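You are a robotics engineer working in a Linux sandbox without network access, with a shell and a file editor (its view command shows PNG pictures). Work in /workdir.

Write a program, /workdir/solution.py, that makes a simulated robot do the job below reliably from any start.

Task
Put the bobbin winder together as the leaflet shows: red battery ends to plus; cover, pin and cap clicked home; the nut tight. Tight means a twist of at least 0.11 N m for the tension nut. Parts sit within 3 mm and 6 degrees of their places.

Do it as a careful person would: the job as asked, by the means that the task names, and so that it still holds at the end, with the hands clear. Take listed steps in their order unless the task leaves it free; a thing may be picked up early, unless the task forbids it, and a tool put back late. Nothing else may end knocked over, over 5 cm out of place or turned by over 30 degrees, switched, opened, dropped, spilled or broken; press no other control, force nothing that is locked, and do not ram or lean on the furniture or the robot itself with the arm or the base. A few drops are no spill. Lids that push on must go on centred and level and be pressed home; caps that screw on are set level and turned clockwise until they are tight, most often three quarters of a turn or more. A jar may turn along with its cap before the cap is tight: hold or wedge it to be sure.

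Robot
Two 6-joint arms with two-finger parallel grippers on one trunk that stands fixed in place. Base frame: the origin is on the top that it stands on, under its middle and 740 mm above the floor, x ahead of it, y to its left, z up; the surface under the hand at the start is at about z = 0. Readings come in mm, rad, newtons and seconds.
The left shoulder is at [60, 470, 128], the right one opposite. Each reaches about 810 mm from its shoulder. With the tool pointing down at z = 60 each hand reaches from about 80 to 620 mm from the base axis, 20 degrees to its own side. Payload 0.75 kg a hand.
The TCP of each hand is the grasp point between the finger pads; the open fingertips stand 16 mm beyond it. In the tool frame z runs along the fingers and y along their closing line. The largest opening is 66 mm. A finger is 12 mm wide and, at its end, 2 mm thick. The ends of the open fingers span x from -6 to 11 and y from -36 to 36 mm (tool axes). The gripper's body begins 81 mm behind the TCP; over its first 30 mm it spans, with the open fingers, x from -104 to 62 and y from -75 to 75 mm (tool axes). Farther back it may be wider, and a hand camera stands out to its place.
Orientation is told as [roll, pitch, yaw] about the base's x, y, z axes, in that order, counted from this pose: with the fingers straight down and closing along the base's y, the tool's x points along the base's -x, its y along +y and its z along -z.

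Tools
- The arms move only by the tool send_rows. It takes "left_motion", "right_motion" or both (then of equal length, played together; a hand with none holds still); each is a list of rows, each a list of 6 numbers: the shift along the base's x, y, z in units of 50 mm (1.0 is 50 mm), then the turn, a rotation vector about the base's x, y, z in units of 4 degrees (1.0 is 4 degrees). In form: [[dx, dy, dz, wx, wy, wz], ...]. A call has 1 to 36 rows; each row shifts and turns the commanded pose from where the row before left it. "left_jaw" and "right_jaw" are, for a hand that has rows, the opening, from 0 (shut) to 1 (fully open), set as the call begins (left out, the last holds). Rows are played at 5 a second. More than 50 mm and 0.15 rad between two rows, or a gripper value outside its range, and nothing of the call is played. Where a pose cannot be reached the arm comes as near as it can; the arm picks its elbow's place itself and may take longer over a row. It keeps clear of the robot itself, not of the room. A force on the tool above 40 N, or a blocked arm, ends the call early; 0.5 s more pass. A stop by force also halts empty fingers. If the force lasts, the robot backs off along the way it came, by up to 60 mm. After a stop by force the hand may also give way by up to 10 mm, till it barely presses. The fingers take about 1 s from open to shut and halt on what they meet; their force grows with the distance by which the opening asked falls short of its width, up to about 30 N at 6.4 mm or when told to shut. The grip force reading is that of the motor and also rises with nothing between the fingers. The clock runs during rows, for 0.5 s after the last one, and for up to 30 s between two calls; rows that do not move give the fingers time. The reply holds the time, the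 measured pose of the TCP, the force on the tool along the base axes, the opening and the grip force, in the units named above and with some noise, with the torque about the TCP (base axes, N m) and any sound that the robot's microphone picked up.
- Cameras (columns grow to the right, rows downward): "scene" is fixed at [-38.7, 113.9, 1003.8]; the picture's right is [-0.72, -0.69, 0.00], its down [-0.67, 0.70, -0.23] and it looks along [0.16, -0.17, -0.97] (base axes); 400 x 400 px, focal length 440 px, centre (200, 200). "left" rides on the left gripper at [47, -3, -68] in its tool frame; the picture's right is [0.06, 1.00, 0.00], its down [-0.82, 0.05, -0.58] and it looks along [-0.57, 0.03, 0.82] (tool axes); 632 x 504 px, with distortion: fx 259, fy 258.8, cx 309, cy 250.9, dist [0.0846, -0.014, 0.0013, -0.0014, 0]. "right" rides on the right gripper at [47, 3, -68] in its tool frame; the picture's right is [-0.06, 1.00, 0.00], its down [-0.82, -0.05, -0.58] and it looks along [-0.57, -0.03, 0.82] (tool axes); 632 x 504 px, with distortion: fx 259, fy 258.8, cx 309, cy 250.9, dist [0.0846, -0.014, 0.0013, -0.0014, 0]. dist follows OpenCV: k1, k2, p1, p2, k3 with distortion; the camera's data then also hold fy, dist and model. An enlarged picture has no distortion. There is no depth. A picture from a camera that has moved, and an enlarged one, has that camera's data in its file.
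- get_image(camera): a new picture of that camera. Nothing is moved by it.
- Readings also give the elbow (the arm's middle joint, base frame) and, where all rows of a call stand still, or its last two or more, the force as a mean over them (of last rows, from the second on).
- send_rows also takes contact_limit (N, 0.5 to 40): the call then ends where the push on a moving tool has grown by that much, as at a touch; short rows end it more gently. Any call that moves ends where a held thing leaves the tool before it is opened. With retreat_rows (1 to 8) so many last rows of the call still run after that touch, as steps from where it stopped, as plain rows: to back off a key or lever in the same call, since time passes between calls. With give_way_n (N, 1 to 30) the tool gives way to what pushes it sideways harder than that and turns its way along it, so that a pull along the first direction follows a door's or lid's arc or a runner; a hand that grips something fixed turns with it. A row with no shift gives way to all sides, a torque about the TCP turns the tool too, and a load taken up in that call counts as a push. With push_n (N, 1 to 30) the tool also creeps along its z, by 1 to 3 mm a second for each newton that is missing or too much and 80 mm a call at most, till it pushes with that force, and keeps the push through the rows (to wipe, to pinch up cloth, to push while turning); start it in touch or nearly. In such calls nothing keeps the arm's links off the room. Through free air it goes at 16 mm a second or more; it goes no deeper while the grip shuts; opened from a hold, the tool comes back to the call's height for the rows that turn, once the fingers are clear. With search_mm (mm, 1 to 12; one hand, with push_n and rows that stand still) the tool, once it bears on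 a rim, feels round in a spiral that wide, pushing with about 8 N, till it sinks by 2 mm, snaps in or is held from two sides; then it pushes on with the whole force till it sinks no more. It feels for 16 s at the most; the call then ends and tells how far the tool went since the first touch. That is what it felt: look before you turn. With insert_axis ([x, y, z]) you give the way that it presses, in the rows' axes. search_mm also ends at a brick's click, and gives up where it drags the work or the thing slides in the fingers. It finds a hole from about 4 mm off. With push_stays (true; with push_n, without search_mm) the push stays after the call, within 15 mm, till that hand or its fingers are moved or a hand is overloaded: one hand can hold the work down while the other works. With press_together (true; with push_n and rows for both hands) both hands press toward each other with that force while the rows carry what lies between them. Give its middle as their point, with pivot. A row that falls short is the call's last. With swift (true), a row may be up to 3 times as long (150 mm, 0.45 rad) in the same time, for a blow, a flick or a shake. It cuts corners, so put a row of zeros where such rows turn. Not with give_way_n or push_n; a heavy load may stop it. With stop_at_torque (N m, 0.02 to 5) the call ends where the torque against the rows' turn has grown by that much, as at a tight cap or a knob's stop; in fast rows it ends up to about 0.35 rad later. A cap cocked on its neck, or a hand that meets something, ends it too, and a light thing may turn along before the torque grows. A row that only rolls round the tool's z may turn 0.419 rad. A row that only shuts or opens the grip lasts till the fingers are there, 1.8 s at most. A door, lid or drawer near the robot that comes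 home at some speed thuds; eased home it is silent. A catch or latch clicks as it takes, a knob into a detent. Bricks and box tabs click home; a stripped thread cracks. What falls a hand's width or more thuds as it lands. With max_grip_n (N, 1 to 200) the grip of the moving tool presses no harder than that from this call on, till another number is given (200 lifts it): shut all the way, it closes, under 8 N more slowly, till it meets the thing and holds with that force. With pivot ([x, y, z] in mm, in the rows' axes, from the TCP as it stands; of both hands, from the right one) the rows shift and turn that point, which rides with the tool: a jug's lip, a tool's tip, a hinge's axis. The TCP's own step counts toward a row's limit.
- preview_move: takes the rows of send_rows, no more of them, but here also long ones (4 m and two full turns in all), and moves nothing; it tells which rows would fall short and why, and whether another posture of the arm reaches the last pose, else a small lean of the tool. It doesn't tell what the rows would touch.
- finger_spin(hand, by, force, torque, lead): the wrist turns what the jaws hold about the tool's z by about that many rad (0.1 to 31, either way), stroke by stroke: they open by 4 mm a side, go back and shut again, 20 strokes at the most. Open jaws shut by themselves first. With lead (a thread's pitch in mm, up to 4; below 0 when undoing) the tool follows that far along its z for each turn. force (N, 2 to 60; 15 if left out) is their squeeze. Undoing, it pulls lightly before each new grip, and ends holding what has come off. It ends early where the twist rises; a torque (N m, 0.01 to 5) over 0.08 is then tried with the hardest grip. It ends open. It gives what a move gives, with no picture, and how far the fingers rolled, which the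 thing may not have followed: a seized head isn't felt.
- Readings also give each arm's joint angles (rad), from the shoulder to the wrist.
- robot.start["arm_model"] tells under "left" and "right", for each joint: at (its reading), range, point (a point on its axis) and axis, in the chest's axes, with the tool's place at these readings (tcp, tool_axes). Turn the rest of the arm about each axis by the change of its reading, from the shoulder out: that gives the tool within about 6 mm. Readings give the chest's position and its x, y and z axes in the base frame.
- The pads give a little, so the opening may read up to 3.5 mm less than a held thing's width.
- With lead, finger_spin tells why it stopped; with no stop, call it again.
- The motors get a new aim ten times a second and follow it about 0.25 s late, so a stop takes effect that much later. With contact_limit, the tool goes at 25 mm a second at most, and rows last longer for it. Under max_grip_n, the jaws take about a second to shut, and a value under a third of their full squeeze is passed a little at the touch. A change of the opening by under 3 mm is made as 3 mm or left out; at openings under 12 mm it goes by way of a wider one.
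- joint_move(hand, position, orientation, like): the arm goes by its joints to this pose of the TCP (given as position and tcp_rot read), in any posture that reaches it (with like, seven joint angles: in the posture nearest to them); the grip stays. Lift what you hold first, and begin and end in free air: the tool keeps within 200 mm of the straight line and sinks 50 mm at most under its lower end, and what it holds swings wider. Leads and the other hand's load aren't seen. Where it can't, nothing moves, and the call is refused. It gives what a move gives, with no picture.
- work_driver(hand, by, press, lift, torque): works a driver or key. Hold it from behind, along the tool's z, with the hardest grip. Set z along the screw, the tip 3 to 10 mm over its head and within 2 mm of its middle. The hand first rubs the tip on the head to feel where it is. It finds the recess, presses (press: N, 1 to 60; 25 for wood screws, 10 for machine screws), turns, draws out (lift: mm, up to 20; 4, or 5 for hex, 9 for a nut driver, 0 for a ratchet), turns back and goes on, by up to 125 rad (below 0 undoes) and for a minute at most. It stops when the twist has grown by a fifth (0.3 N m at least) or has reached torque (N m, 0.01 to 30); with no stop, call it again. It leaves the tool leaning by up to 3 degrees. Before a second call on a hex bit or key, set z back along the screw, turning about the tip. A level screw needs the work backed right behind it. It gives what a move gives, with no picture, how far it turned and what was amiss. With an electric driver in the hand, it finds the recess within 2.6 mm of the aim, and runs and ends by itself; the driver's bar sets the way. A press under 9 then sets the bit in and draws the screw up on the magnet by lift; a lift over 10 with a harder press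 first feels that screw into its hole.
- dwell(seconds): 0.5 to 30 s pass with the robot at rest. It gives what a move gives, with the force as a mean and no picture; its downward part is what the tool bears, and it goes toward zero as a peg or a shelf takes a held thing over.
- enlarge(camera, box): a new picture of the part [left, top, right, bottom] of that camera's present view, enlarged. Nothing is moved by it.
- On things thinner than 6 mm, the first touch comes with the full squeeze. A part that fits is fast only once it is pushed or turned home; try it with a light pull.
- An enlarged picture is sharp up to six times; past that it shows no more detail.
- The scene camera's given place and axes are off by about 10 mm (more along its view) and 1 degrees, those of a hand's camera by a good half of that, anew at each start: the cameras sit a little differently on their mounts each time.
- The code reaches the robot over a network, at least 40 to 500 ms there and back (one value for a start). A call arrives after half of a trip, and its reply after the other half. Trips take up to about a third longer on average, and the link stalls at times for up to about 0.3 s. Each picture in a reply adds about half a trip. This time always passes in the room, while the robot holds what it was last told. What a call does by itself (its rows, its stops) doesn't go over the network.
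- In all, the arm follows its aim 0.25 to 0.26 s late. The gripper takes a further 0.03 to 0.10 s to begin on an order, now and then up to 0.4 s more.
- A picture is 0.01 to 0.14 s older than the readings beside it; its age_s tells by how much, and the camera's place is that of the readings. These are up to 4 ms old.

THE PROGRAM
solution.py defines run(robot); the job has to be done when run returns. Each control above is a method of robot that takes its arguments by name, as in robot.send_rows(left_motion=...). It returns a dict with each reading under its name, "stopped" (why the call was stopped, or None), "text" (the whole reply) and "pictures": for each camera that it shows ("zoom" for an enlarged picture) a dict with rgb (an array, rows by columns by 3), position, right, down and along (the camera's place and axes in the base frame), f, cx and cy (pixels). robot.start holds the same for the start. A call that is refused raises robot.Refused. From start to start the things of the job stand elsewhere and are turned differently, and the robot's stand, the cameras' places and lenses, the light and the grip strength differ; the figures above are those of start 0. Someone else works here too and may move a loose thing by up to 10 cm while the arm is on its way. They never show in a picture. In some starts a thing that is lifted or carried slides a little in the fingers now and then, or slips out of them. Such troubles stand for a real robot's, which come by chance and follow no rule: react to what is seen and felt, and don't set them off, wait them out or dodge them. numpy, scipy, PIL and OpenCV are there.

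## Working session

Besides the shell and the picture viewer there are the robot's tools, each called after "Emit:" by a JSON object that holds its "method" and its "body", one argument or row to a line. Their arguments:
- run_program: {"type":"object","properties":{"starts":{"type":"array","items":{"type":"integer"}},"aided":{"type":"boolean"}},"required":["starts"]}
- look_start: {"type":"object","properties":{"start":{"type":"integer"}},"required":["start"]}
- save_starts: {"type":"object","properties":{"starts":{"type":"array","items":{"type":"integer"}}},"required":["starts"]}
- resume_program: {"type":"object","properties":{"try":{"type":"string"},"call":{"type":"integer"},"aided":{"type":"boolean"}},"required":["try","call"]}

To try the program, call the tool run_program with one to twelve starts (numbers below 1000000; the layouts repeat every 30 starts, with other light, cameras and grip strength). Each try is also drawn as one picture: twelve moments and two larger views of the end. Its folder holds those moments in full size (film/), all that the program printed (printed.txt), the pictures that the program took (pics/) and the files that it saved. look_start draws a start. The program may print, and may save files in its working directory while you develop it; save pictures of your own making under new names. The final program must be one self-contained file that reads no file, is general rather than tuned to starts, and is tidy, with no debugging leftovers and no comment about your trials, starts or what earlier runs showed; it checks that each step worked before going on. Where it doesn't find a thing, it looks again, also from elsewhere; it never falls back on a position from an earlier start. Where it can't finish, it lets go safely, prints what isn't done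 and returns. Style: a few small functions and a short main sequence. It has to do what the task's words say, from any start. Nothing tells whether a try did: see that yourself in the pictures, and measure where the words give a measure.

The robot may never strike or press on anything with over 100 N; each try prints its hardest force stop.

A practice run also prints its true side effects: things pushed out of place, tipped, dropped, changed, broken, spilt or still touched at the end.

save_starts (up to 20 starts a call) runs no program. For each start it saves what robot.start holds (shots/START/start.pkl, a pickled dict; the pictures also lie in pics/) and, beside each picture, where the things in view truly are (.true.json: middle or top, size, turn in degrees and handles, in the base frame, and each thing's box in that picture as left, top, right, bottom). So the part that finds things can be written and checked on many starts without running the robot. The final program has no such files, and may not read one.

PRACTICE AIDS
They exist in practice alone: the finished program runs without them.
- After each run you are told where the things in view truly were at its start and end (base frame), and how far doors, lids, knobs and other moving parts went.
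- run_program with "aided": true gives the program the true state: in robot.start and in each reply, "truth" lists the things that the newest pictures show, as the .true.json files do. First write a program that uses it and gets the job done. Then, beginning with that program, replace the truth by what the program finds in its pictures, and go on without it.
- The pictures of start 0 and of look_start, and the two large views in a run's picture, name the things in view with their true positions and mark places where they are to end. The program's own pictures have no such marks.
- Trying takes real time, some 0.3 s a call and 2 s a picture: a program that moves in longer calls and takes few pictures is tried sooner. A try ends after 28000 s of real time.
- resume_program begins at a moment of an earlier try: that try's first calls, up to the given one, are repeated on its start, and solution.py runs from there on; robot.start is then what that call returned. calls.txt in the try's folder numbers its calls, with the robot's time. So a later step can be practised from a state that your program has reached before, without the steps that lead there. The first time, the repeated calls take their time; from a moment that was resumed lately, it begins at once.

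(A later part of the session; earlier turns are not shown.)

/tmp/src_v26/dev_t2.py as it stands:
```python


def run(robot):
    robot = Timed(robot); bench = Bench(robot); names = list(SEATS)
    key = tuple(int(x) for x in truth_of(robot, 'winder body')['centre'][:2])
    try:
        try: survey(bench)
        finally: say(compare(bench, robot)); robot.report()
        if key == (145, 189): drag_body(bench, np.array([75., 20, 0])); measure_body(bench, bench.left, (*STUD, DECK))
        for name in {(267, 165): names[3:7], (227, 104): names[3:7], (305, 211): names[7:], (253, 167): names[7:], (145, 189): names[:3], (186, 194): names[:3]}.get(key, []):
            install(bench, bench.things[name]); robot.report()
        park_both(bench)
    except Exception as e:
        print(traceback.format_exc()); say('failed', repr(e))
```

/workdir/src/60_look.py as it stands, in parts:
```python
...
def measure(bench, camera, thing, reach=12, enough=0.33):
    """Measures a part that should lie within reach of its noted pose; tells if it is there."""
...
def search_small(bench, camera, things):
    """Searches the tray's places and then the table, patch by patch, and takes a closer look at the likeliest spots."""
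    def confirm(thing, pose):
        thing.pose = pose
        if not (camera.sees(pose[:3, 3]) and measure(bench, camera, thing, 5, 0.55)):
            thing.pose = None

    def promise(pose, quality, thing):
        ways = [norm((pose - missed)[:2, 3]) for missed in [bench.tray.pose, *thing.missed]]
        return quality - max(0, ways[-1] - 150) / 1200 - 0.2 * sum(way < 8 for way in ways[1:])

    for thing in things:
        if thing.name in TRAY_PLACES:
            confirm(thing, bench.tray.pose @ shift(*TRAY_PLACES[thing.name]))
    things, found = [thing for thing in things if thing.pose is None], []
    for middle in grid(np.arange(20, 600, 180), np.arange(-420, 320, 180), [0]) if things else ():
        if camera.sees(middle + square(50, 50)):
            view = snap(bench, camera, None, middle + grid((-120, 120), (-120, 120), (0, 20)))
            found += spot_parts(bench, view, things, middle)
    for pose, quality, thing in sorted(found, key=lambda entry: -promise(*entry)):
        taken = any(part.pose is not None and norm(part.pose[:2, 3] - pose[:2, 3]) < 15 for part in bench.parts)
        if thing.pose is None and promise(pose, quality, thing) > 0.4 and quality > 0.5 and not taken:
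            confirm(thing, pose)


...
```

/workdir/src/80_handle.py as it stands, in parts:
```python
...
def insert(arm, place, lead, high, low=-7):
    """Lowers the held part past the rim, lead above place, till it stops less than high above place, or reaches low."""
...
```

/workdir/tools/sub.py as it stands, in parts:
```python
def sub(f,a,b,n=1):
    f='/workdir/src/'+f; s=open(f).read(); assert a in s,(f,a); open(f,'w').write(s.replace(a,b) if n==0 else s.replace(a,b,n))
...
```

```bash
cd /workdir && cat src/70_plan.py src/80_handle.py src/90_main.py
```

```text
# ---------------------------------------------------------------- choosing grips

# approach and hold are the tool's poses in the thing's frame before and after the fingers close.
Plan = namedtuple("Plan", "cost arm approach opening hold fitting")


def likenesses(thing, pose):
    """The poses in which the thing looks the same as at pose."""
    if thing.symmetry == "roll":
        return [pose @ shift(z=7) @ turn(x=a) @ shift(z=-7) for a in span(41 * DEG, 5 * DEG)]
    return [pose @ turn(z=a * DEG) for a in range(0, 360, 15 if thing.symmetry == "round" else 180)]


def holds(thing, deepest, fitting):
    """The ways to grip a thing, as poses of the tool in its frame, each with its drawback; the best come first."""
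    screwed = fitting and thing.name == "nut"
    pitches = (0,) if screwed else (0, 10, -10, 20, -20, 30, -30, 45, -45, 60, -60)
    offsets = (0, 25, -25, 50, -50) if thing.symmetry == "half" else (0,)
    yaws = (0,) if thing.symmetry != "roll" else (0, 180) if fitting else (0, 180, 90, 270)
    found = []
    for pitch, along, yaw in itertools.product(np.radians(pitches), offsets, np.radians(yaws)):
        depth = (min(thing.depth, deepest) - 5 * abs(np.sin(pitch))) / np.cos(pitch)
        if pitch == 0 or depth > min(2, thing.depth / 3):
            hold = shift(along, 0, thing.bite) @ turn(z=yaw) @ turn(y=-pitch) @ DOWN
            found.append((5 * abs(pitch) + abs(along) / 20, hold @ shift(0 if screwed else -PAD_X, 0, depth - TIP_Z)))
    return sorted(found, key=lambda pair: pair[0])


def posture_cost(arm, pose, rise):
    """How awkward the arm's posture is at pose; infinite where it cannot come down to it from rise above."""
    q = arm.solve(pose, 1)
    if q is None or arm.solve(shift(z=rise) @ pose, 1) is None:
        return np.inf
    return 3 * np.arccos(min(1, -pose[2, 2])) + 0.05 * q[5] ** 2 + 2 * max(0, 1.1 - q[2])


def crowding_cost(bench, arm, pose, cloud, opening, rise):
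    """How tight the room is for the open hand on its way down to pose; infinite where it would touch something."""
    tips = apply(pose, grid((-2.6, 7.6), (-opening / 2, opening / 2), [TIP_Z]))
    floor = bench.floor(tips)
    if (tips[:, 2] < floor - (9 if arm.held else 1.1)).any():
        return np.inf
    cloud = cloud[(cloud[:, 2] > max(tips[:, 2].min(), floor.min()) + 0.2) | (distance(cloud[:, :2], tips[0, :2]) > 90)]
    gaps = []
    for height in 0, rise / 2, rise:
        gaps.append(bench.clearance(arm, shift(z=height) @ pose, cloud, opening))
        if gaps[-1] < (0.3 if arm.held else 1.5):
            return np.inf
    return 12 / gaps[0]


def best_pose(bench, arm, poses, cloud, opening, rise):
    """The least cost of working at any of these tool poses, and its index."""
    best = np.inf, 0
    costs = [posture_cost(arm, pose, rise) for pose in poses] + bench.variety * bench.random.random(len(poses))
    for cost, index in sorted(zip(costs, itertools.count())):
        if cost + 0.6 < best[0]:
            best = min(best, (cost + crowding_cost(bench, arm, poses[index], cloud, opening, rise), index))
    return best


def best_likeness(bench, arm, thing, hold, poses, rise):
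    """The least cost of a hold on the thing at any of these poses, and the pose that has it."""
    if not poses:
        return 0, None
    cloud = bench.cloud(thing)
    cloud = cloud[distance(cloud, poses[0][:3, 3]) < 330]
    cost, index = best_pose(bench, arm, [pose @ hold for pose in poses], cloud, thing.width_in(hold) + ROOM, rise)
    return cost, poses[index]


def swivels(thing, hold):
    """How the closing fingers may have to turn the thing into a hold, with the drawback and the opening this needs."""
    yield 0, np.eye(4), thing.width_in(hold) + ROOM
    pivot = shift(apply(hold, (PAD_X, 0, TIP_Z))[0], 0, thing.bite)
    for yaw, roll in itertools.product((0, 15, -15, 30, -30), (0, 8, -8)) if thing.symmetry == "half" else ():
        if yaw or roll:
            swivel = pivot @ turn(z=yaw * DEG) @ turn(x=roll * DEG) @ inv(pivot)
            yield 4 + abs(yaw) / 5 + abs(roll) / 4, swivel, thing.width + ROOM + 2 + 0.6 * abs(yaw)


def plan_grip(bench, arm, thing, places, rise, fitting=False):
    """The best way to take the thing and bring it to one of places."""
    best, cloud = Plan(np.inf, arm, None, None, None, fitting), bench.cloud(thing)
    cloud, bite = cloud[distance(cloud, thing.pose[:3, 3]) < 330], apply(thing.pose, [(0, 0, thing.bite)])
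    looks = likenesses(thing, thing.pose)
    for drawback, hold in holds(thing, min(bite[0, 2] - bench.floor(bite)[0], np.inf if fitting else thing.bite + 1), fitting):
        for extra, swivel, opening in swivels(thing, hold):
            if drawback + extra < best.cost - 1 and not (fitting and extra):
                poses = [look @ swivel @ hold for look in looks]
                cost, index = best_pose(bench, arm, poses, cloud, opening, thing.height + 15)
                cost += drawback + extra
                if cost < best.cost and (cost := cost + best_likeness(bench, arm, thing, hold, places, rise)[0]) < best.cost:
                    best = Plan(cost, arm, inv(thing.pose) @ poses[index], opening, hold, fitting)
    return best


def free_spots(bench, thing):
    """Level places with room for the thing in the strip between the arms, each with its drawback; the best come first."""
    spots = grid(np.arange(170, 440, 12.0), span(108, 12), [0])
    spots[:, 2] = bench.floor(spots)
    cloud, (length, breadth) = bench.cloud(thing), np.abs(thing.corners[:, :2]).max(0)
    rim, ranked = grid((-length - 4, length + 4), (-breadth - 4, breadth + 4), [0]), []
    for spot in spots[spots[:, 2] < DECK]:
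        around = cloud[(cloud[:, 2] > spot[2] + 0.5) & (distance(cloud, spot) < length + 90)]
        ways = [(spot - arm.shoulder)[:2] * (1, -arm.side) for arm in bench.arms]
        awkward = sum(max(0, norm(way) - 520) / 25 + max(0, np.arctan2(way[1], way[0]) / DEG - 70) / 2 for way in ways)
        for yaw in [0] if thing.symmetry == "round" else np.arange(6) * 30 * DEG:
            pose = shift(*spot) @ turn(z=yaw)
            near = apply(inv(pose), around)
            beside = np.hypot(np.maximum(np.abs(near[:, 0]) - length + breadth, 0), near[:, 1]) - breadth
            free = (beside - 0.3 * np.minimum(near[:, 2], 60)).min(initial=20)
            if free > 2 and (bench.floor(apply(pose, rim)) == spot[2]).all():
                ranked.append((20 / free + awkward, pose))
    return sorted(ranked, key=lambda pair: pair[0])


def poses_at(thing, spot):
    return likenesses(thing, spot) + (likenesses(thing, spot @ turn(z=np.pi)) if thing.symmetry == "roll" else [])


def relay_places(bench, thing):
    """Places from which the left arm can take the thing well, each with its drawback; the best come first."""
    hold = holds(thing, thing.bite, False)[0][1]
    for cost, spot in free_spots(bench, thing)[:150:3]:
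        places = poses_at(thing, spot)
        if (cost := cost + 2 * best_likeness(bench, bench.left, thing, hold, places, 30)[0]) < np.inf:
            yield cost, places


def cheapest(options):
    """The best of the first few (cost, option) that can be done at all, or None."""
    feasible = itertools.islice((pair for pair in options if pair[0] < np.inf), 6)
    return min(feasible, key=lambda pair: pair[0], default=(0, None))[1]


def plan_relay(bench, thing):
    """The best way for either arm to take the thing to where the left one can take it well, or None."""
    arms = [arm for arm in bench.arms if plan_grip(bench, arm, thing, None, 0).cost < np.inf]
    plans = ((cost, plan_grip(bench, arm, thing, places, 30)) for cost, places in relay_places(bench, thing) for arm in arms)
    return cheapest((cost + plan.cost, plan) for cost, plan in plans) if arms else None


def seats(bench, part):
    return likenesses(part, bench.body.pose @ shift(*SEATS[part.name][0]))


def plan_fit(bench, part):
    return plan_grip(bench, bench.left, part, seats(bench, part), SEATS[part.name][1] + 15, True)


def within_reach(bench, part):
    """Whether the left arm can work well at the part's seat."""
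    return any(drawback + best_likeness(bench, bench.left, part, hold, seats(bench, part), SEATS[part.name][1] + 15)[0] < 9
               for drawback, hold in holds(part, part.depth, True))


# ---------------------------------------------------------------- taking and setting down

SAFE_HEIGHT, TIGHT = 205, 0.11
# Where to try next, along the tool's x and y, when a part lands on the rim of its seat.
PROBES = [(0, 0), (-1.3, 0), (1.3, 0), (0, 1.2), (0, -1.2), (-2.6, 0), (2.6, 0)]


def gripped(arm):
    return -4.5 < arm.width - arm.held.width_in(inv(arm.grip)) < 2.5


def let_go(arm, rise):
    thing, arm.held = arm.held, None
    thing.pose = arm.pose @ arm.grip
    arm.rest(5, max(thing.width_in(inv(arm.grip)), arm.width) + ROOM)
    arm.rise(rise)


def take(bench, thing, plan):
    """Picks the thing up as planned."""
    cost, arm, approach, opening, hold, fitting = plan
    if cost == np.inf:
        raise Setback(f"no grip on the {thing.name}")
    park(bench, bench.left if arm is bench.right else bench.right)
    clear = thing.height - thing.bite + thing.depth + 3
    travel(bench, arm, shift(z=clear + 14) @ thing.pose @ approach, min(OPEN, opening + 16))
    if not measure(bench, arm, thing):
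        raise bench.lose(thing, "is not where it was")
    goal = thing.pose @ approach
    arm.move(shift(z=clear + 9) @ goal, opening=opening)
    arm.settle(shift(z=clear + 9) @ goal, (0, 0, TIP_Z), 1.2)
    on_floor = apply(goal, [(0, 0, TIP_Z)])[0, 2] < bench.floor(goal[None, :3, 3])[0] + 1.5
    arm.lower(goal, (0, 0, TIP_Z), (clear + 1, 2, 0, -1.5, -3, -4.5)[:6 if on_floor else 3], clear, 3.5)
    arm.rest(6, 0, max_grip_n=thing.squeeze)
    miss = change(arm.pose, goal)[:3] @ arm.pose[:3, :3]
    arm.held, arm.grip, arm.tries = thing, shift(miss[0], 0, miss[2]) @ inv(hold), 2 * fitting
    if not gripped(arm):
        let_go(arm, clear + 15)
        raise bench.lose(thing, "was not caught")
    arm.rise(70 if thing.name == "pin" else 30)


def carry(bench, arm, places, rise):
    """Brings the held part to rise above the best of places and measures it in the hand; returns that place."""
    cost, place = best_likeness(bench, arm, arm.held, inv(arm.grip), places, rise)
    if cost == np.inf:
        raise Setback(f"the {arm.held.name} cannot be brought there as it is held")
    hovers = [shift(z=rise + extra) @ place @ inv(arm.grip) for extra in (25, 12, 0)]
    travel(bench, arm, next(pose for pose in hovers if arm.solve(pose, 0.5) is not None))
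    if not (gripped(arm) and measure_held(bench, arm)) and arm.tries:
        raise Setback(f"the {arm.held.name} sits badly in the hand")
    return place


def insert(arm, place, lead, high, low=-7):
    """Lowers the held part past the rim, lead above place, till it stops less than high above place, or reaches low."""
    tip, tool = arm.grip[:3, 3], place @ inv(arm.grip)
    stops = np.r_[lead + np.array([4, 0.5, -0.8, -2, -3.3, -5]), np.arange(lead - 8, 12, -7), 10, 7, 4, 1.5, -1, -3, -5, -7]
    stops = np.r_[stops[stops > low], low]
    for probe in PROBES:
        goal = shift(*apply(turn(z=yaw_of(tool)), (*probe, 0))) @ tool
        arm.move(shift(z=lead + 11) @ goal, 4)
        arm.settle(shift(z=lead + 11) @ goal, tip)
        borne = arm.lower(goal, tip, stops, lead + 3, np.where((stops > lead - 9) & (arm.held.name != "pin"), 3.8, 7))
        if change(goal, arm.pose)[2] < high:
            return borne or low > 0
        arm.rise(lead + 8 - change(goal, arm.pose)[2])
    return False


def set_down(bench, arm):
    """Sets the held part down where the left arm can take it well."""
    thing = arm.held
    places = cheapest((cost + best_likeness(bench, arm, thing, inv(arm.grip), places, 30)[0], places)
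                      for cost, places in relay_places(bench, thing))
    if not places:
        raise Setback(f"no room to set the {thing.name} down")
    place = carry(bench, arm, places, 15)
    arm.move(shift(z=20) @ place @ inv(arm.grip))
    arm.lower(place @ inv(arm.grip), arm.grip[:3, 3], (12, 4, *np.arange(1, -8, -1.5)), 3, 4)
    let_go(arm, thing.height + 20)
    thing.pose = levelled(thing.pose, place[2, 3])


def stand_in_spool(bench, arm):
    """The pin cannot stand by itself, so it is put down in the spool."""
    pin, spool = arm.held, bench.things["spool"]
    require([spool])
    place = inv(spool.pose) @ carry(bench, arm, likenesses(pin, spool.pose), 72)
    arm.move(shift(z=72) @ spool.pose @ place @ inv(arm.grip))
    if not measure(bench, arm, spool):
        raise bench.lose(spool, "is not where it was")
    if not insert(arm, spool.pose @ place, spool.height, 20, 2):
        raise Setback("the pin does not go into the spool")
    let_go(arm, 40)
    pin.pose = spool.pose


def take_for_relay(bench, thing):
    """Picks the thing up to bring it nearer, or else a part that keeps the fingers from it."""
    if thing.name == "pin":
        spool = bench.things["spool"]
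        require([spool])
        plan = min((plan_grip(bench, arm, thing, likenesses(thing, spool.pose), 72) for arm in bench.arms), key=lambda p: p.cost)
        ready = max(plan_fit(bench, spool).cost, plan.cost) < 6 + 2 * bench.variety
        return take(bench, thing, plan) if ready else take_for_relay(bench, spool)
    if plan := plan_relay(bench, thing):
        return take(bench, thing, plan)
    loose = [part for part in bench.standing(thing) if part in bench.parts and part.seat is None and part.name != "pin"]
    for other in sorted(loose, key=lambda part: distance(apply(part.pose, part.cloud), thing.pose[:3, 3]).min())[:3]:
        pose, other.pose = other.pose, None
        helps, other.pose = plan_relay(bench, thing), pose
        if helps and (plan := plan_relay(bench, other)):
            return take(bench, other, plan)
    raise Setback(f"no way to move the {thing.name}")


# ---------------------------------------------------------------- fitting

def tighten(arm):
    """Turns the held nut on in small steps till it is well past tight or the fingers slip; tells if it is tight."""
    torques = []
    while len(torques) < 40 and not (len(torques) > 5 and np.mean(torques[-6:]) > TIGHT + 0.08):
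        arm.roll(arm.aim[5] + 0.035)
        torques.append(arm.torque)
    print("   tighten", np.array(torques), arm.reply["left_grip_force"])
    return np.mean(torques[-6 if len(torques) < 40 else -16:]) > TIGHT + 0.03


def screw(arm):
    """Runs the held nut down stroke by stroke and tightens it."""
    def regrip(angle):
        arm.send([arm.aim] * 4, arm.held.width + 7)
        arm.roll(angle)
        arm.send([arm.aim] * 5, 0, max_grip_n=200)

    for _ in range(14):
        free = arm.roll(2.9, stop_at_torque=0.08)
        print("   stroke", arm.joints[5], (arm.pose @ arm.grip)[:3, 3], arm.torque, arm.reply["left_force"], arm.width)
        if not free:
            arm.rest()
            regrip(min(arm.aim[5], 1))
            if tighten(arm):
                return
        regrip(-2.9)
    raise Setback("the nut does not get tight")


def click_home(arm, place):
    """Presses the held part till it clicks; where the fingers slide on it, their tips press on its top."""
    part, grip = arm.held, arm.grip
    arm.rest(5, 0, max_grip_n=200)
    arm.press(place @ inv(grip), grip[:3, 3], 28)
    if not arm.heard and part.name != "cap":
        let_go(arm, part.height - part.bite + part.depth + 20)
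        top = apply(place, (0, 0, part.height)) - apply(arm.pose, (PAD_X, 0, TIP_Z))
        goal = shift(*top) @ arm.pose
        arm.move(shift(z=14) @ goal, opening=0)
        arm.settle(shift(z=14) @ goal, (PAD_X, 0, TIP_Z))
        arm.lower(goal, (PAD_X, 0, TIP_Z), (9, 6, 3, 0, -3), 8)
        arm.press(goal, (PAD_X, 0, TIP_Z), 32)
        arm.rise(20)
    if not arm.heard:
        raise Setback(f"the {part.name} did not click")


def fit_part(bench, arm):
    """Brings the held part to its seat, lowers it there and fastens it."""
    part, body = arm.held, bench.body
    point, lead, high = SEATS[part.name]
    try:
        seat = inv(body.pose) @ carry(bench, arm, seats(bench, part), lead + 15)
    finally:
        arm.tries -= 1
    arm.move(shift(z=lead + 16) @ body.pose @ seat @ inv(arm.grip))
    if not measure_body(bench, arm, point):
        raise bench.lose(body, "is not where it was")
    place, arm.heard = body.pose @ seat, ""
    # The fingertips reach below the second disc, and must stop short of the first.
    low = max(1, 1.5 - apply(inv(arm.grip), (0, 0, TIP_Z))[2]) if part.name == "second disc" else -7
    if not insert(arm, place, lead, high, low):
        raise Setback(f"the {part.name} does not go into its seat")
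    try:
        if part.name in ("cover", "pin", "cap"):
            click_home(arm, place)
        if part.name == "nut":
            screw(arm)
    finally:
        if arm.held:
            let_go(arm, lead + 25)
    part.pose = place
    if not measure(bench, arm, part, 4, 0.2):
        raise bench.lose(part, "is not in its seat")
    print("   seat off", (inv(place) @ part.pose)[:3, 3])
    part.seat, part.pose = seat, place
    if part.name == "nut" and not measure_body(bench, arm, point):
        bench.put(body, None)


def drag_body(bench, arm):
    """Pulls the body by its stud toward the middle of the arm's reach."""
    body, cloud = bench.body, bench.cloud(bench.body, *[part for part in bench.parts if part.seat is not None])
    home = np.arctan2(*np.subtract((220, 300), apply(body.pose, (*STUD, 0))[1::-1]))
    ways = [turn(z=home + a)[:3, 0] for a in (0, 0.4, -0.4, 0.8, -0.8)]
    way = max(ways, key=lambda way: min(20, body.model[0].gap(apply(inv(shift(*40 * way) @ body.pose), cloud)).min()))
    bite = (*STUD, max([46] + [p.seat[2, 3] + p.height for p in bench.parts if p.seat is not None and SEATS[p.name][0][:2] == STUD]) + 4)
    grips = [turn(z=home) @ turn(y=lean * DEG) @ turn(z=side * np.pi / 2) @ DOWN @ shift(-PAD_X, 0, -TIP_Z)
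             for lean in (0, 8, 16, 24, -12) for side in (-1, 1)]
    cost, best = best_pose(bench, arm, [shift(*apply(body.pose, bite)) @ grip for grip in grips], bench.cloud(body), 30, 60)
    if cost == np.inf:
        raise Setback("the body is out of reach")
    travel(bench, arm, shift(*apply(body.pose, (*STUD, 105))) @ grips[best], 30)
    if not measure_body(bench, arm, (*STUD, DECK)):
        raise bench.lose(body, "is not where it was")
    goal = shift(*apply(body.pose, bite)) @ grips[best]
    arm.move(shift(z=95 - bite[2]) @ goal)
    arm.lower(goal, (0, 0, TIP_Z), (87 - bite[2], 5, 0), 86 - bite[2])
    arm.rest(5, 0, max_grip_n=200)
    try:
        bench.variety += 1
        bench.put(body, None)
        arm.move(shift(*45 * way) @ arm.pose, 2.5)
    finally:
        arm.rest(2)
        arm.rest(5, 30)
        arm.rise(SAFE_HEIGHT - arm.pose[2, 3])


# ---------------------------------------------------------------- the job

def back_off(bench):
    """Lifts the hands clear, and notes any part that has left the fingers."""
    for arm in bench.arms:
        if arm.held and arm.width < 2.5:
            thing, arm.held = arm.held, None
            thing.pose = arm.pose @ arm.grip
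            print(bench.lose(thing, "has slipped out"))
        if arm.pose[2, 3] < SAFE_HEIGHT - 15:
            arm.rise(SAFE_HEIGHT - arm.pose[2, 3])


def advance(bench, part):
    """Takes the next step toward fitting the part."""
    holder, nut = next((arm for arm in bench.arms if arm.held), None), bench.things["nut"]
    search(bench, [bench.body])
    require([bench.body] if holder else [bench.body, part])
    if holder and holder.tries:
        fit_part(bench, holder)
    elif holder:
        (stand_in_spool if holder.held.name == "pin" else set_down)(bench, holder)
    elif nut.seat is None and not (within_reach(bench, part) and within_reach(bench, nut)):
        drag_body(bench, bench.left)
    elif (plan := plan_fit(bench, part)).cost < 8 + 3 * bench.variety:
        take(bench, part, plan)
    else:
        bench.variety += 0.5
        take_for_relay(bench, part)


def install(bench, part):
    """Works on the part till it is fitted, trying things a little differently after each setback."""
    bench.variety, shaken = 0, part.pose is None
    while part.seat is None:
        if bench.variety > 10:
            raise Setback(f"the {part.name} could not be fitted")
        try:
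            if shaken:
                back_off(bench)
                search(bench, [bench.body])
                search(bench, [other for other in bench.parts if other.seat is None])
            shaken = False
            advance(bench, part)
        except (Setback, bench.left.robot.Refused) as setback:
            print(f"Trying again: {setback}.")
            bench.variety, shaken = bench.variety + 1, True


def run(robot):
    bench = Bench(robot)
    try:
        survey(bench)
        for part in bench.parts:
            install(bench, part)
        print("The bobbin winder is put together.")
    except Setback as setback:
        print(f"Stopped: {setback}. Not fitted:", ", ".join(part.name for part in bench.parts if part.seat is None))
    back_off(bench)
    park_both(bench)
```

```bash
cd /workdir && cat src/dev_common.py src/dev_full.py src/dev_t2.py tools/build.sh tools/sub.py
```

```text
# ================================================================ dev only
import pickle, time, sys, traceback, collections, builtins
np.set_printoptions(precision=2, suppress=True, linewidth=200)
SHOT = [0]; NOW = [0]; CALLS = [0]
LOG = open('log.txt', 'w', buffering=1)
def print(*a, **k): k.pop('file', None); builtins.print(*a, **k, file=LOG)
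say = builtins.print
def N(v): return '(' + ','.join(f'{x:.1f}'.replace('-0.0', '0').replace('.0', '') for x in v) + ')'
def pack(v): return dict(png=cv2.imencode('.png', v.raw)[1], focal=v.focal, centre=v.centre, dist=v.distortion, eye=v.eye, joints=getattr(v, 'joints', None), screens=[([(p.colour, p.corners) for p in m], pose) for m, pose in v.screens])
def overlay(view, items, label=''):
    im = np.ascontiguousarray(view.raw[..., ::-1]).copy()
    im = (255 * (im / 255.) ** .8).astype(np.uint8)
    for model, pose, col in items:
        rows = outline(view, model, pose, 5)
        P = apply(pose, rows[:, :3]); ok = view.shows(P)
        for u in view.project(P[ok]): cv2.circle(im, tuple(np.round(u * 8).astype(int)), 5, col, -1, cv2.LINE_AA, 3)
    cv2.putText(im, label, (5, 18), 0, .55, (0, 255, 255), 1, cv2.LINE_AA)
    return im
_vi = View.__init__
def vi(self, picture): _vi(self, picture); self.raw = np.asarray(picture['rgb'])
View.__init__ = vi
FITS = []
_fit = fit
def fit(views, model, guess, doubt, *a, **k):
    r = _fit(views, model, guess, doubt, *a, **k); FITS.append((views, model, guess, r)); return r
def traced(name):
    f = globals()[name]
    def g(*a, **k):
        before = [x.pose for x in a if isinstance(x, Thing)]; FITS.clear(); t = time.process_time()
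        cam = [x for x in a if isinstance(x, Camera)]; cam = cam[0] if cam else a[0].scene; held = cam.held; r = f(*a, **k)
        if FITS:
            views, model, guess, (pose, q, H) = FITS[-1] if name in ('sight', 'measure_body') else max(FITS, key=lambda x: x[3][1])
            th = [x for x in a if isinstance(x, Thing)]
            th = th[0].name if th else held.name if name == 'measure_held' else ''
            if name == 'measure': guess = before[0]
            SHOT[0] += 1; d = change(np.eye(4), inv(guess) @ pose); d[3:] /= DEG
            print(f'  [{SHOT[0]:03d}] {name} {cam.name[0]} {th} q={q:.2f} at {N(pose[:3, 3])} tilt {np.degrees(np.arccos(min(1, pose[2, 2]))):.1f} d={N(d)}')
            pickle.dump(dict(kind=name, thing=th, arm=cam.name, views=[pack(v) for v in views], guess=guess, pose=pose, q=q, tool=getattr(cam, 'pose', None), before=before, marks=[(t.name, t.pose) for t in a[0].things.values()] if isinstance(a[0], Bench) else None), open(f'f{SHOT[0]:03d}.pkl', 'wb'))
            cv2.imwrite(f'f{SHOT[0]:03d}.jpg', overlay(views[-1], [(model, pose, (255, 0, 255))], f'{SHOT[0]} {name} {th} {q:.2f}'))
        return r
    globals()[name] = g
for n in ('calibrate_camera', 'calibrate_scene', 'sight', 'measure', 'measure_held', 'measure_body'): traced(n)
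_snap = snap; TILE = [0]
def snap(bench, camera, thing, around=None):
    v = _snap(bench, camera, thing, around)
    if thing is None:
        TILE[0] += 1; pickle.dump(dict(view=pack(v), around=around, cam=camera.name, marks=[(t.name, t.pose) for t in bench.things.values()]), open(f't{TILE[0]:03d}.pkl', 'wb'))
    return v
def noted(name, show=lambda a, r: ''):
    f = globals()[name]
    def g(*a, **k):
        r = f(*a, **k); print(f'{name}', *[x.name for x in a if isinstance(x, (Thing, Camera))], show(a, r), f't={NOW[0]:.0f} cpu={time.process_time():.0f} call={CALLS[0]}'); return r
    globals()[name] = g
def where(ths): return [(t.name, None if t.pose is None else t.pose[:3, 3].round().tolist()) for t in ths]
noted('search_large', lambda a, r: where(a[2])); noted('search_small', lambda a, r: where(a[2])); noted('calibrate_arms', lambda a, r: (r, round(calibrate_joints(a[0]), 1) if a[0].sightings else 0))
noted('set_down'); noted('drag_body'); noted('install'); noted('survey')
_take = take
def take(bench, thing, plan):
    if plan.approach is not None: print('take', 'fit' if plan.fitting else 'relay', plan.arm.name, thing.name, round(plan.cost, 1), 'lean', round(np.degrees(np.arccos(min(1, -(thing.pose @ plan.approach)[2, 2])))), f't={NOW[0]:.0f} cpu={time.process_time():.0f}')
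    return _take(bench, thing, plan)
_read = Arm.read
def read(self, reply):
    _read(self, reply); NOW[0] = reply['time_s']
    extra = [l for l in reply.get('text', '').split('\n') if not l.startswith(('left', 'right', 'chest', 'time_s', 'stops so far')) or 'short' in l]
    if extra and reply is not self.robot.start: print('    !', self.name[0], round(reply['time_s']), CALLS[0], extra)
Arm.read = read
NAMES = {'body': 'winder body', 'tray': 'tray', 'leaflet': 'leaflet', 'cover': 'cover', 'spool': 'thread', 'cap': 'cap', 'spring': 'spring', 'nut': 'nut', 'rest': 'rest', 'pin': 'pin', 'bobbin': 'large bobbin'}
def truth_of(robot, name, k=0):
    t = [t for t in robot.start.get('truth', []) if name in t['name']]
    return t[k] if len(t) > k else None
def compare(bench, robot):
    o = []
    for n, tn in NAMES.items():
        t, th = truth_of(robot, tn), bench.things[n]
        if th.pose is None: o.append(f'{n} LOST')
        elif t:
            d = apply(th.pose, (0, 0, th.height / 2)) - t['centre'] - (*(bench.tray.pose[:2, 3] - truth_of(robot, 'tray')['centre'][:2]), 0)
            if norm(d) > 9: o.append(f'{n} {d.round()}')
    return o
def state(bench):
    return dict(things={n: (t.pose, t.seat) for n, t in bench.things.items()}, eye=bench.scene.plain.eye, extra={k: v for k, v in vars(bench).items() if isinstance(v, (np.ndarray, int, float))},
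                arms=[(a.errors, a.mount, a.told_mount, a.aim, a.joints, a.held and a.held.name, a.grip, a.tries) for a in (bench.left, bench.right)])
def checkpoint(bench): pickle.dump(state(bench), open(f's{CALLS[0]:04d}.pkl', 'wb'))
def restore(bench, path):
    s = pickle.load(open(path, 'rb')); bench.scene.plain.eye = s['eye']; vars(bench).update(s['extra'])
    for n, (p, seat) in s['things'].items(): bench.things[n].pose, bench.things[n].seat = p, seat
    for a, v in zip((bench.left, bench.right), s['arms']):
        a.errors, a.mount, a.told_mount, a.aim, a.joints, h, a.grip, a.tries = v; a.held = h and bench.things[h]
def saving(name):
    f = globals()[name]
    def g(bench, *a, **k): checkpoint(bench); print(f'-- {name}', *[x.name for x in a if isinstance(x, Thing)], 'call', CALLS[0], f't={NOW[0]:.0f}'); return f(bench, *a, **k)
    globals()[name] = g
for n in ('advance',): saving(n)
_lower = Arm.lower
def lower(self, goal, point, *a, **k):
    log = []; mv = self.send
    def m(*b, **c): mv(*b, **c); log.append(np.r_[change(goal @ shift(*point), self.pose @ shift(*point))[:3], self.load])
    self.send = m
    try: r = _lower(self, goal, point, *a, **k)
    finally:
        del self.send
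        print('    lower', self.name[0], ' '.join(f'({l[0]:.1f},{l[1]:.1f},{l[2]:.1f}|{l[3]:.0f})' for l in log))
    return r
Arm.lower = lower
_gr = gripped
def gripped(arm):
    print('    width', arm.width, arm.held.width, arm.reply[arm.name + '_grip_force']); return _gr(arm)
_Si = Setback.__init__
SAID = []
def si(self, *a):
    _Si(self, *a); print('SETBACK', *a)
    if a not in SAID[-2:] and 'was stopped' not in a[0]: say(f'{NOW[0]:.0f}s c{CALLS[0]}', *a)
    SAID.append(a)
Setback.__init__ = si
LIMIT = [4200]; SPENT = collections.Counter(); COUNT = collections.Counter()
class Timed:
    def __init__(self, robot): self._r = robot; self.t0 = time.time()
    def __getattr__(self, n):
        f = getattr(self._r, n)
        if n in ('start', 'Refused'): return f
        def g(**k):
            t = time.time(); CALLS[0] += 1
            if t - self.t0 > LIMIT[0]: raise TimeoutError
            try: return f(**k)
            finally: SPENT[n] += time.time() - t; COUNT[n] += 1
        return g
    def report(self): print('  real', round(time.time() - self.t0), 'cpu', round(time.process_time()), 'sim', NOW[0], {k: (COUNT[k], round(v)) for k, v in SPENT.items()})

_run = run
def run(robot):
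    robot = Timed(robot)
    try: _run(robot)
    except Exception as e:
        print(traceback.format_exc()); say('failed', repr(e))
    robot.report()

KEYS = {(186, 194): 0, (270, 117): 1, (256, 173): 2, (157, 205): 3, (224, 136): 4, (305, 211): 5, (227, 104): 6, (145, 189): 7, (190, 206): 8, (160, 220): 9, (253, 167): 10, (219, 117): 11, (236, 201): 12, (184, 179): 13, (115, 215): 14, (143, 203): 15, (208, 194): 16, (267, 165): 17, (231, 109): 18, (192, 147): 19, (217, 148): 20, (179, 196): 21, (186, 193): 22, (208, 211): 23, (165, 171): 24, (189, 139): 25, (236, 162): 26, (154, 189): 27, (266, 176): 28, (162, 147): 29}
def run(robot):
    robot = Timed(robot); bench = Bench(robot); names = list(SEATS)
    c = truth_of(robot, 'winder body')['centre'][:2]; key = KEYS[min(KEYS, key=lambda k: norm(np.subtract(k, c)))]
    todo = {14: names[:3], 21: names[:3], 17: names[3:7], 2: names[3:7]}.get(key, names[7:])
    try:
        survey(bench)
        for name in todo:
            install(bench, bench.things[name]); robot.report()
        back_off(bench); park_both(bench)
    except Exception as e:
        print(traceback.format_exc()); say('failed', repr(e))
#!/bin/bash
# build.sh [dev tail]: joins src/[0-9]*.py (and the dev files) into solution.py
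cd /workdir
if [ -n "$1" ]; then cat src/[0-9]*.py src/dev_common.py src/dev_$1.py > solution.py; else cat src/[0-9]*.py > solution.py; fi
python -m py_compile solution.py && wc -l solution.py
def sub(f,a,b,n=1):
    f='/workdir/src/'+f; s=open(f).read(); assert a in s,(f,a); open(f,'w').write(s.replace(a,b) if n==0 else s.replace(a,b,n))
def between(f,a,b,new):
    f='/workdir/src/'+f; s=open(f).read(); i=s.index(a); j=s.index(b,i+1) if b else len(s); open(f,'w').write(s[:i]+new+s[j:])
```

```bash
cd /workdir && python - <<'E'
import sys; sys.path.insert(0,'tools')
from sub import *
sub('60_look.py','measure(bench, camera, thing, 5, 0.55)','measure(bench, camera, thing, 5, 0.5)')
sub('60_look.py','promise(pose, quality, thing) > 0.4 and quality > 0.5 and not taken','promise(pose, quality, thing) > 0.38 and quality > 0.47 and not taken')
sub('dev_common.py','LIMIT = [4200]','LIMIT = [5400]')
E
tools/build.sh full; df -h /workdir | tail -1; du -sh runs
```

```text
1616 solution.py
/dev/vda        252G  7.1G   75G   9% /
5.6G	runs
```

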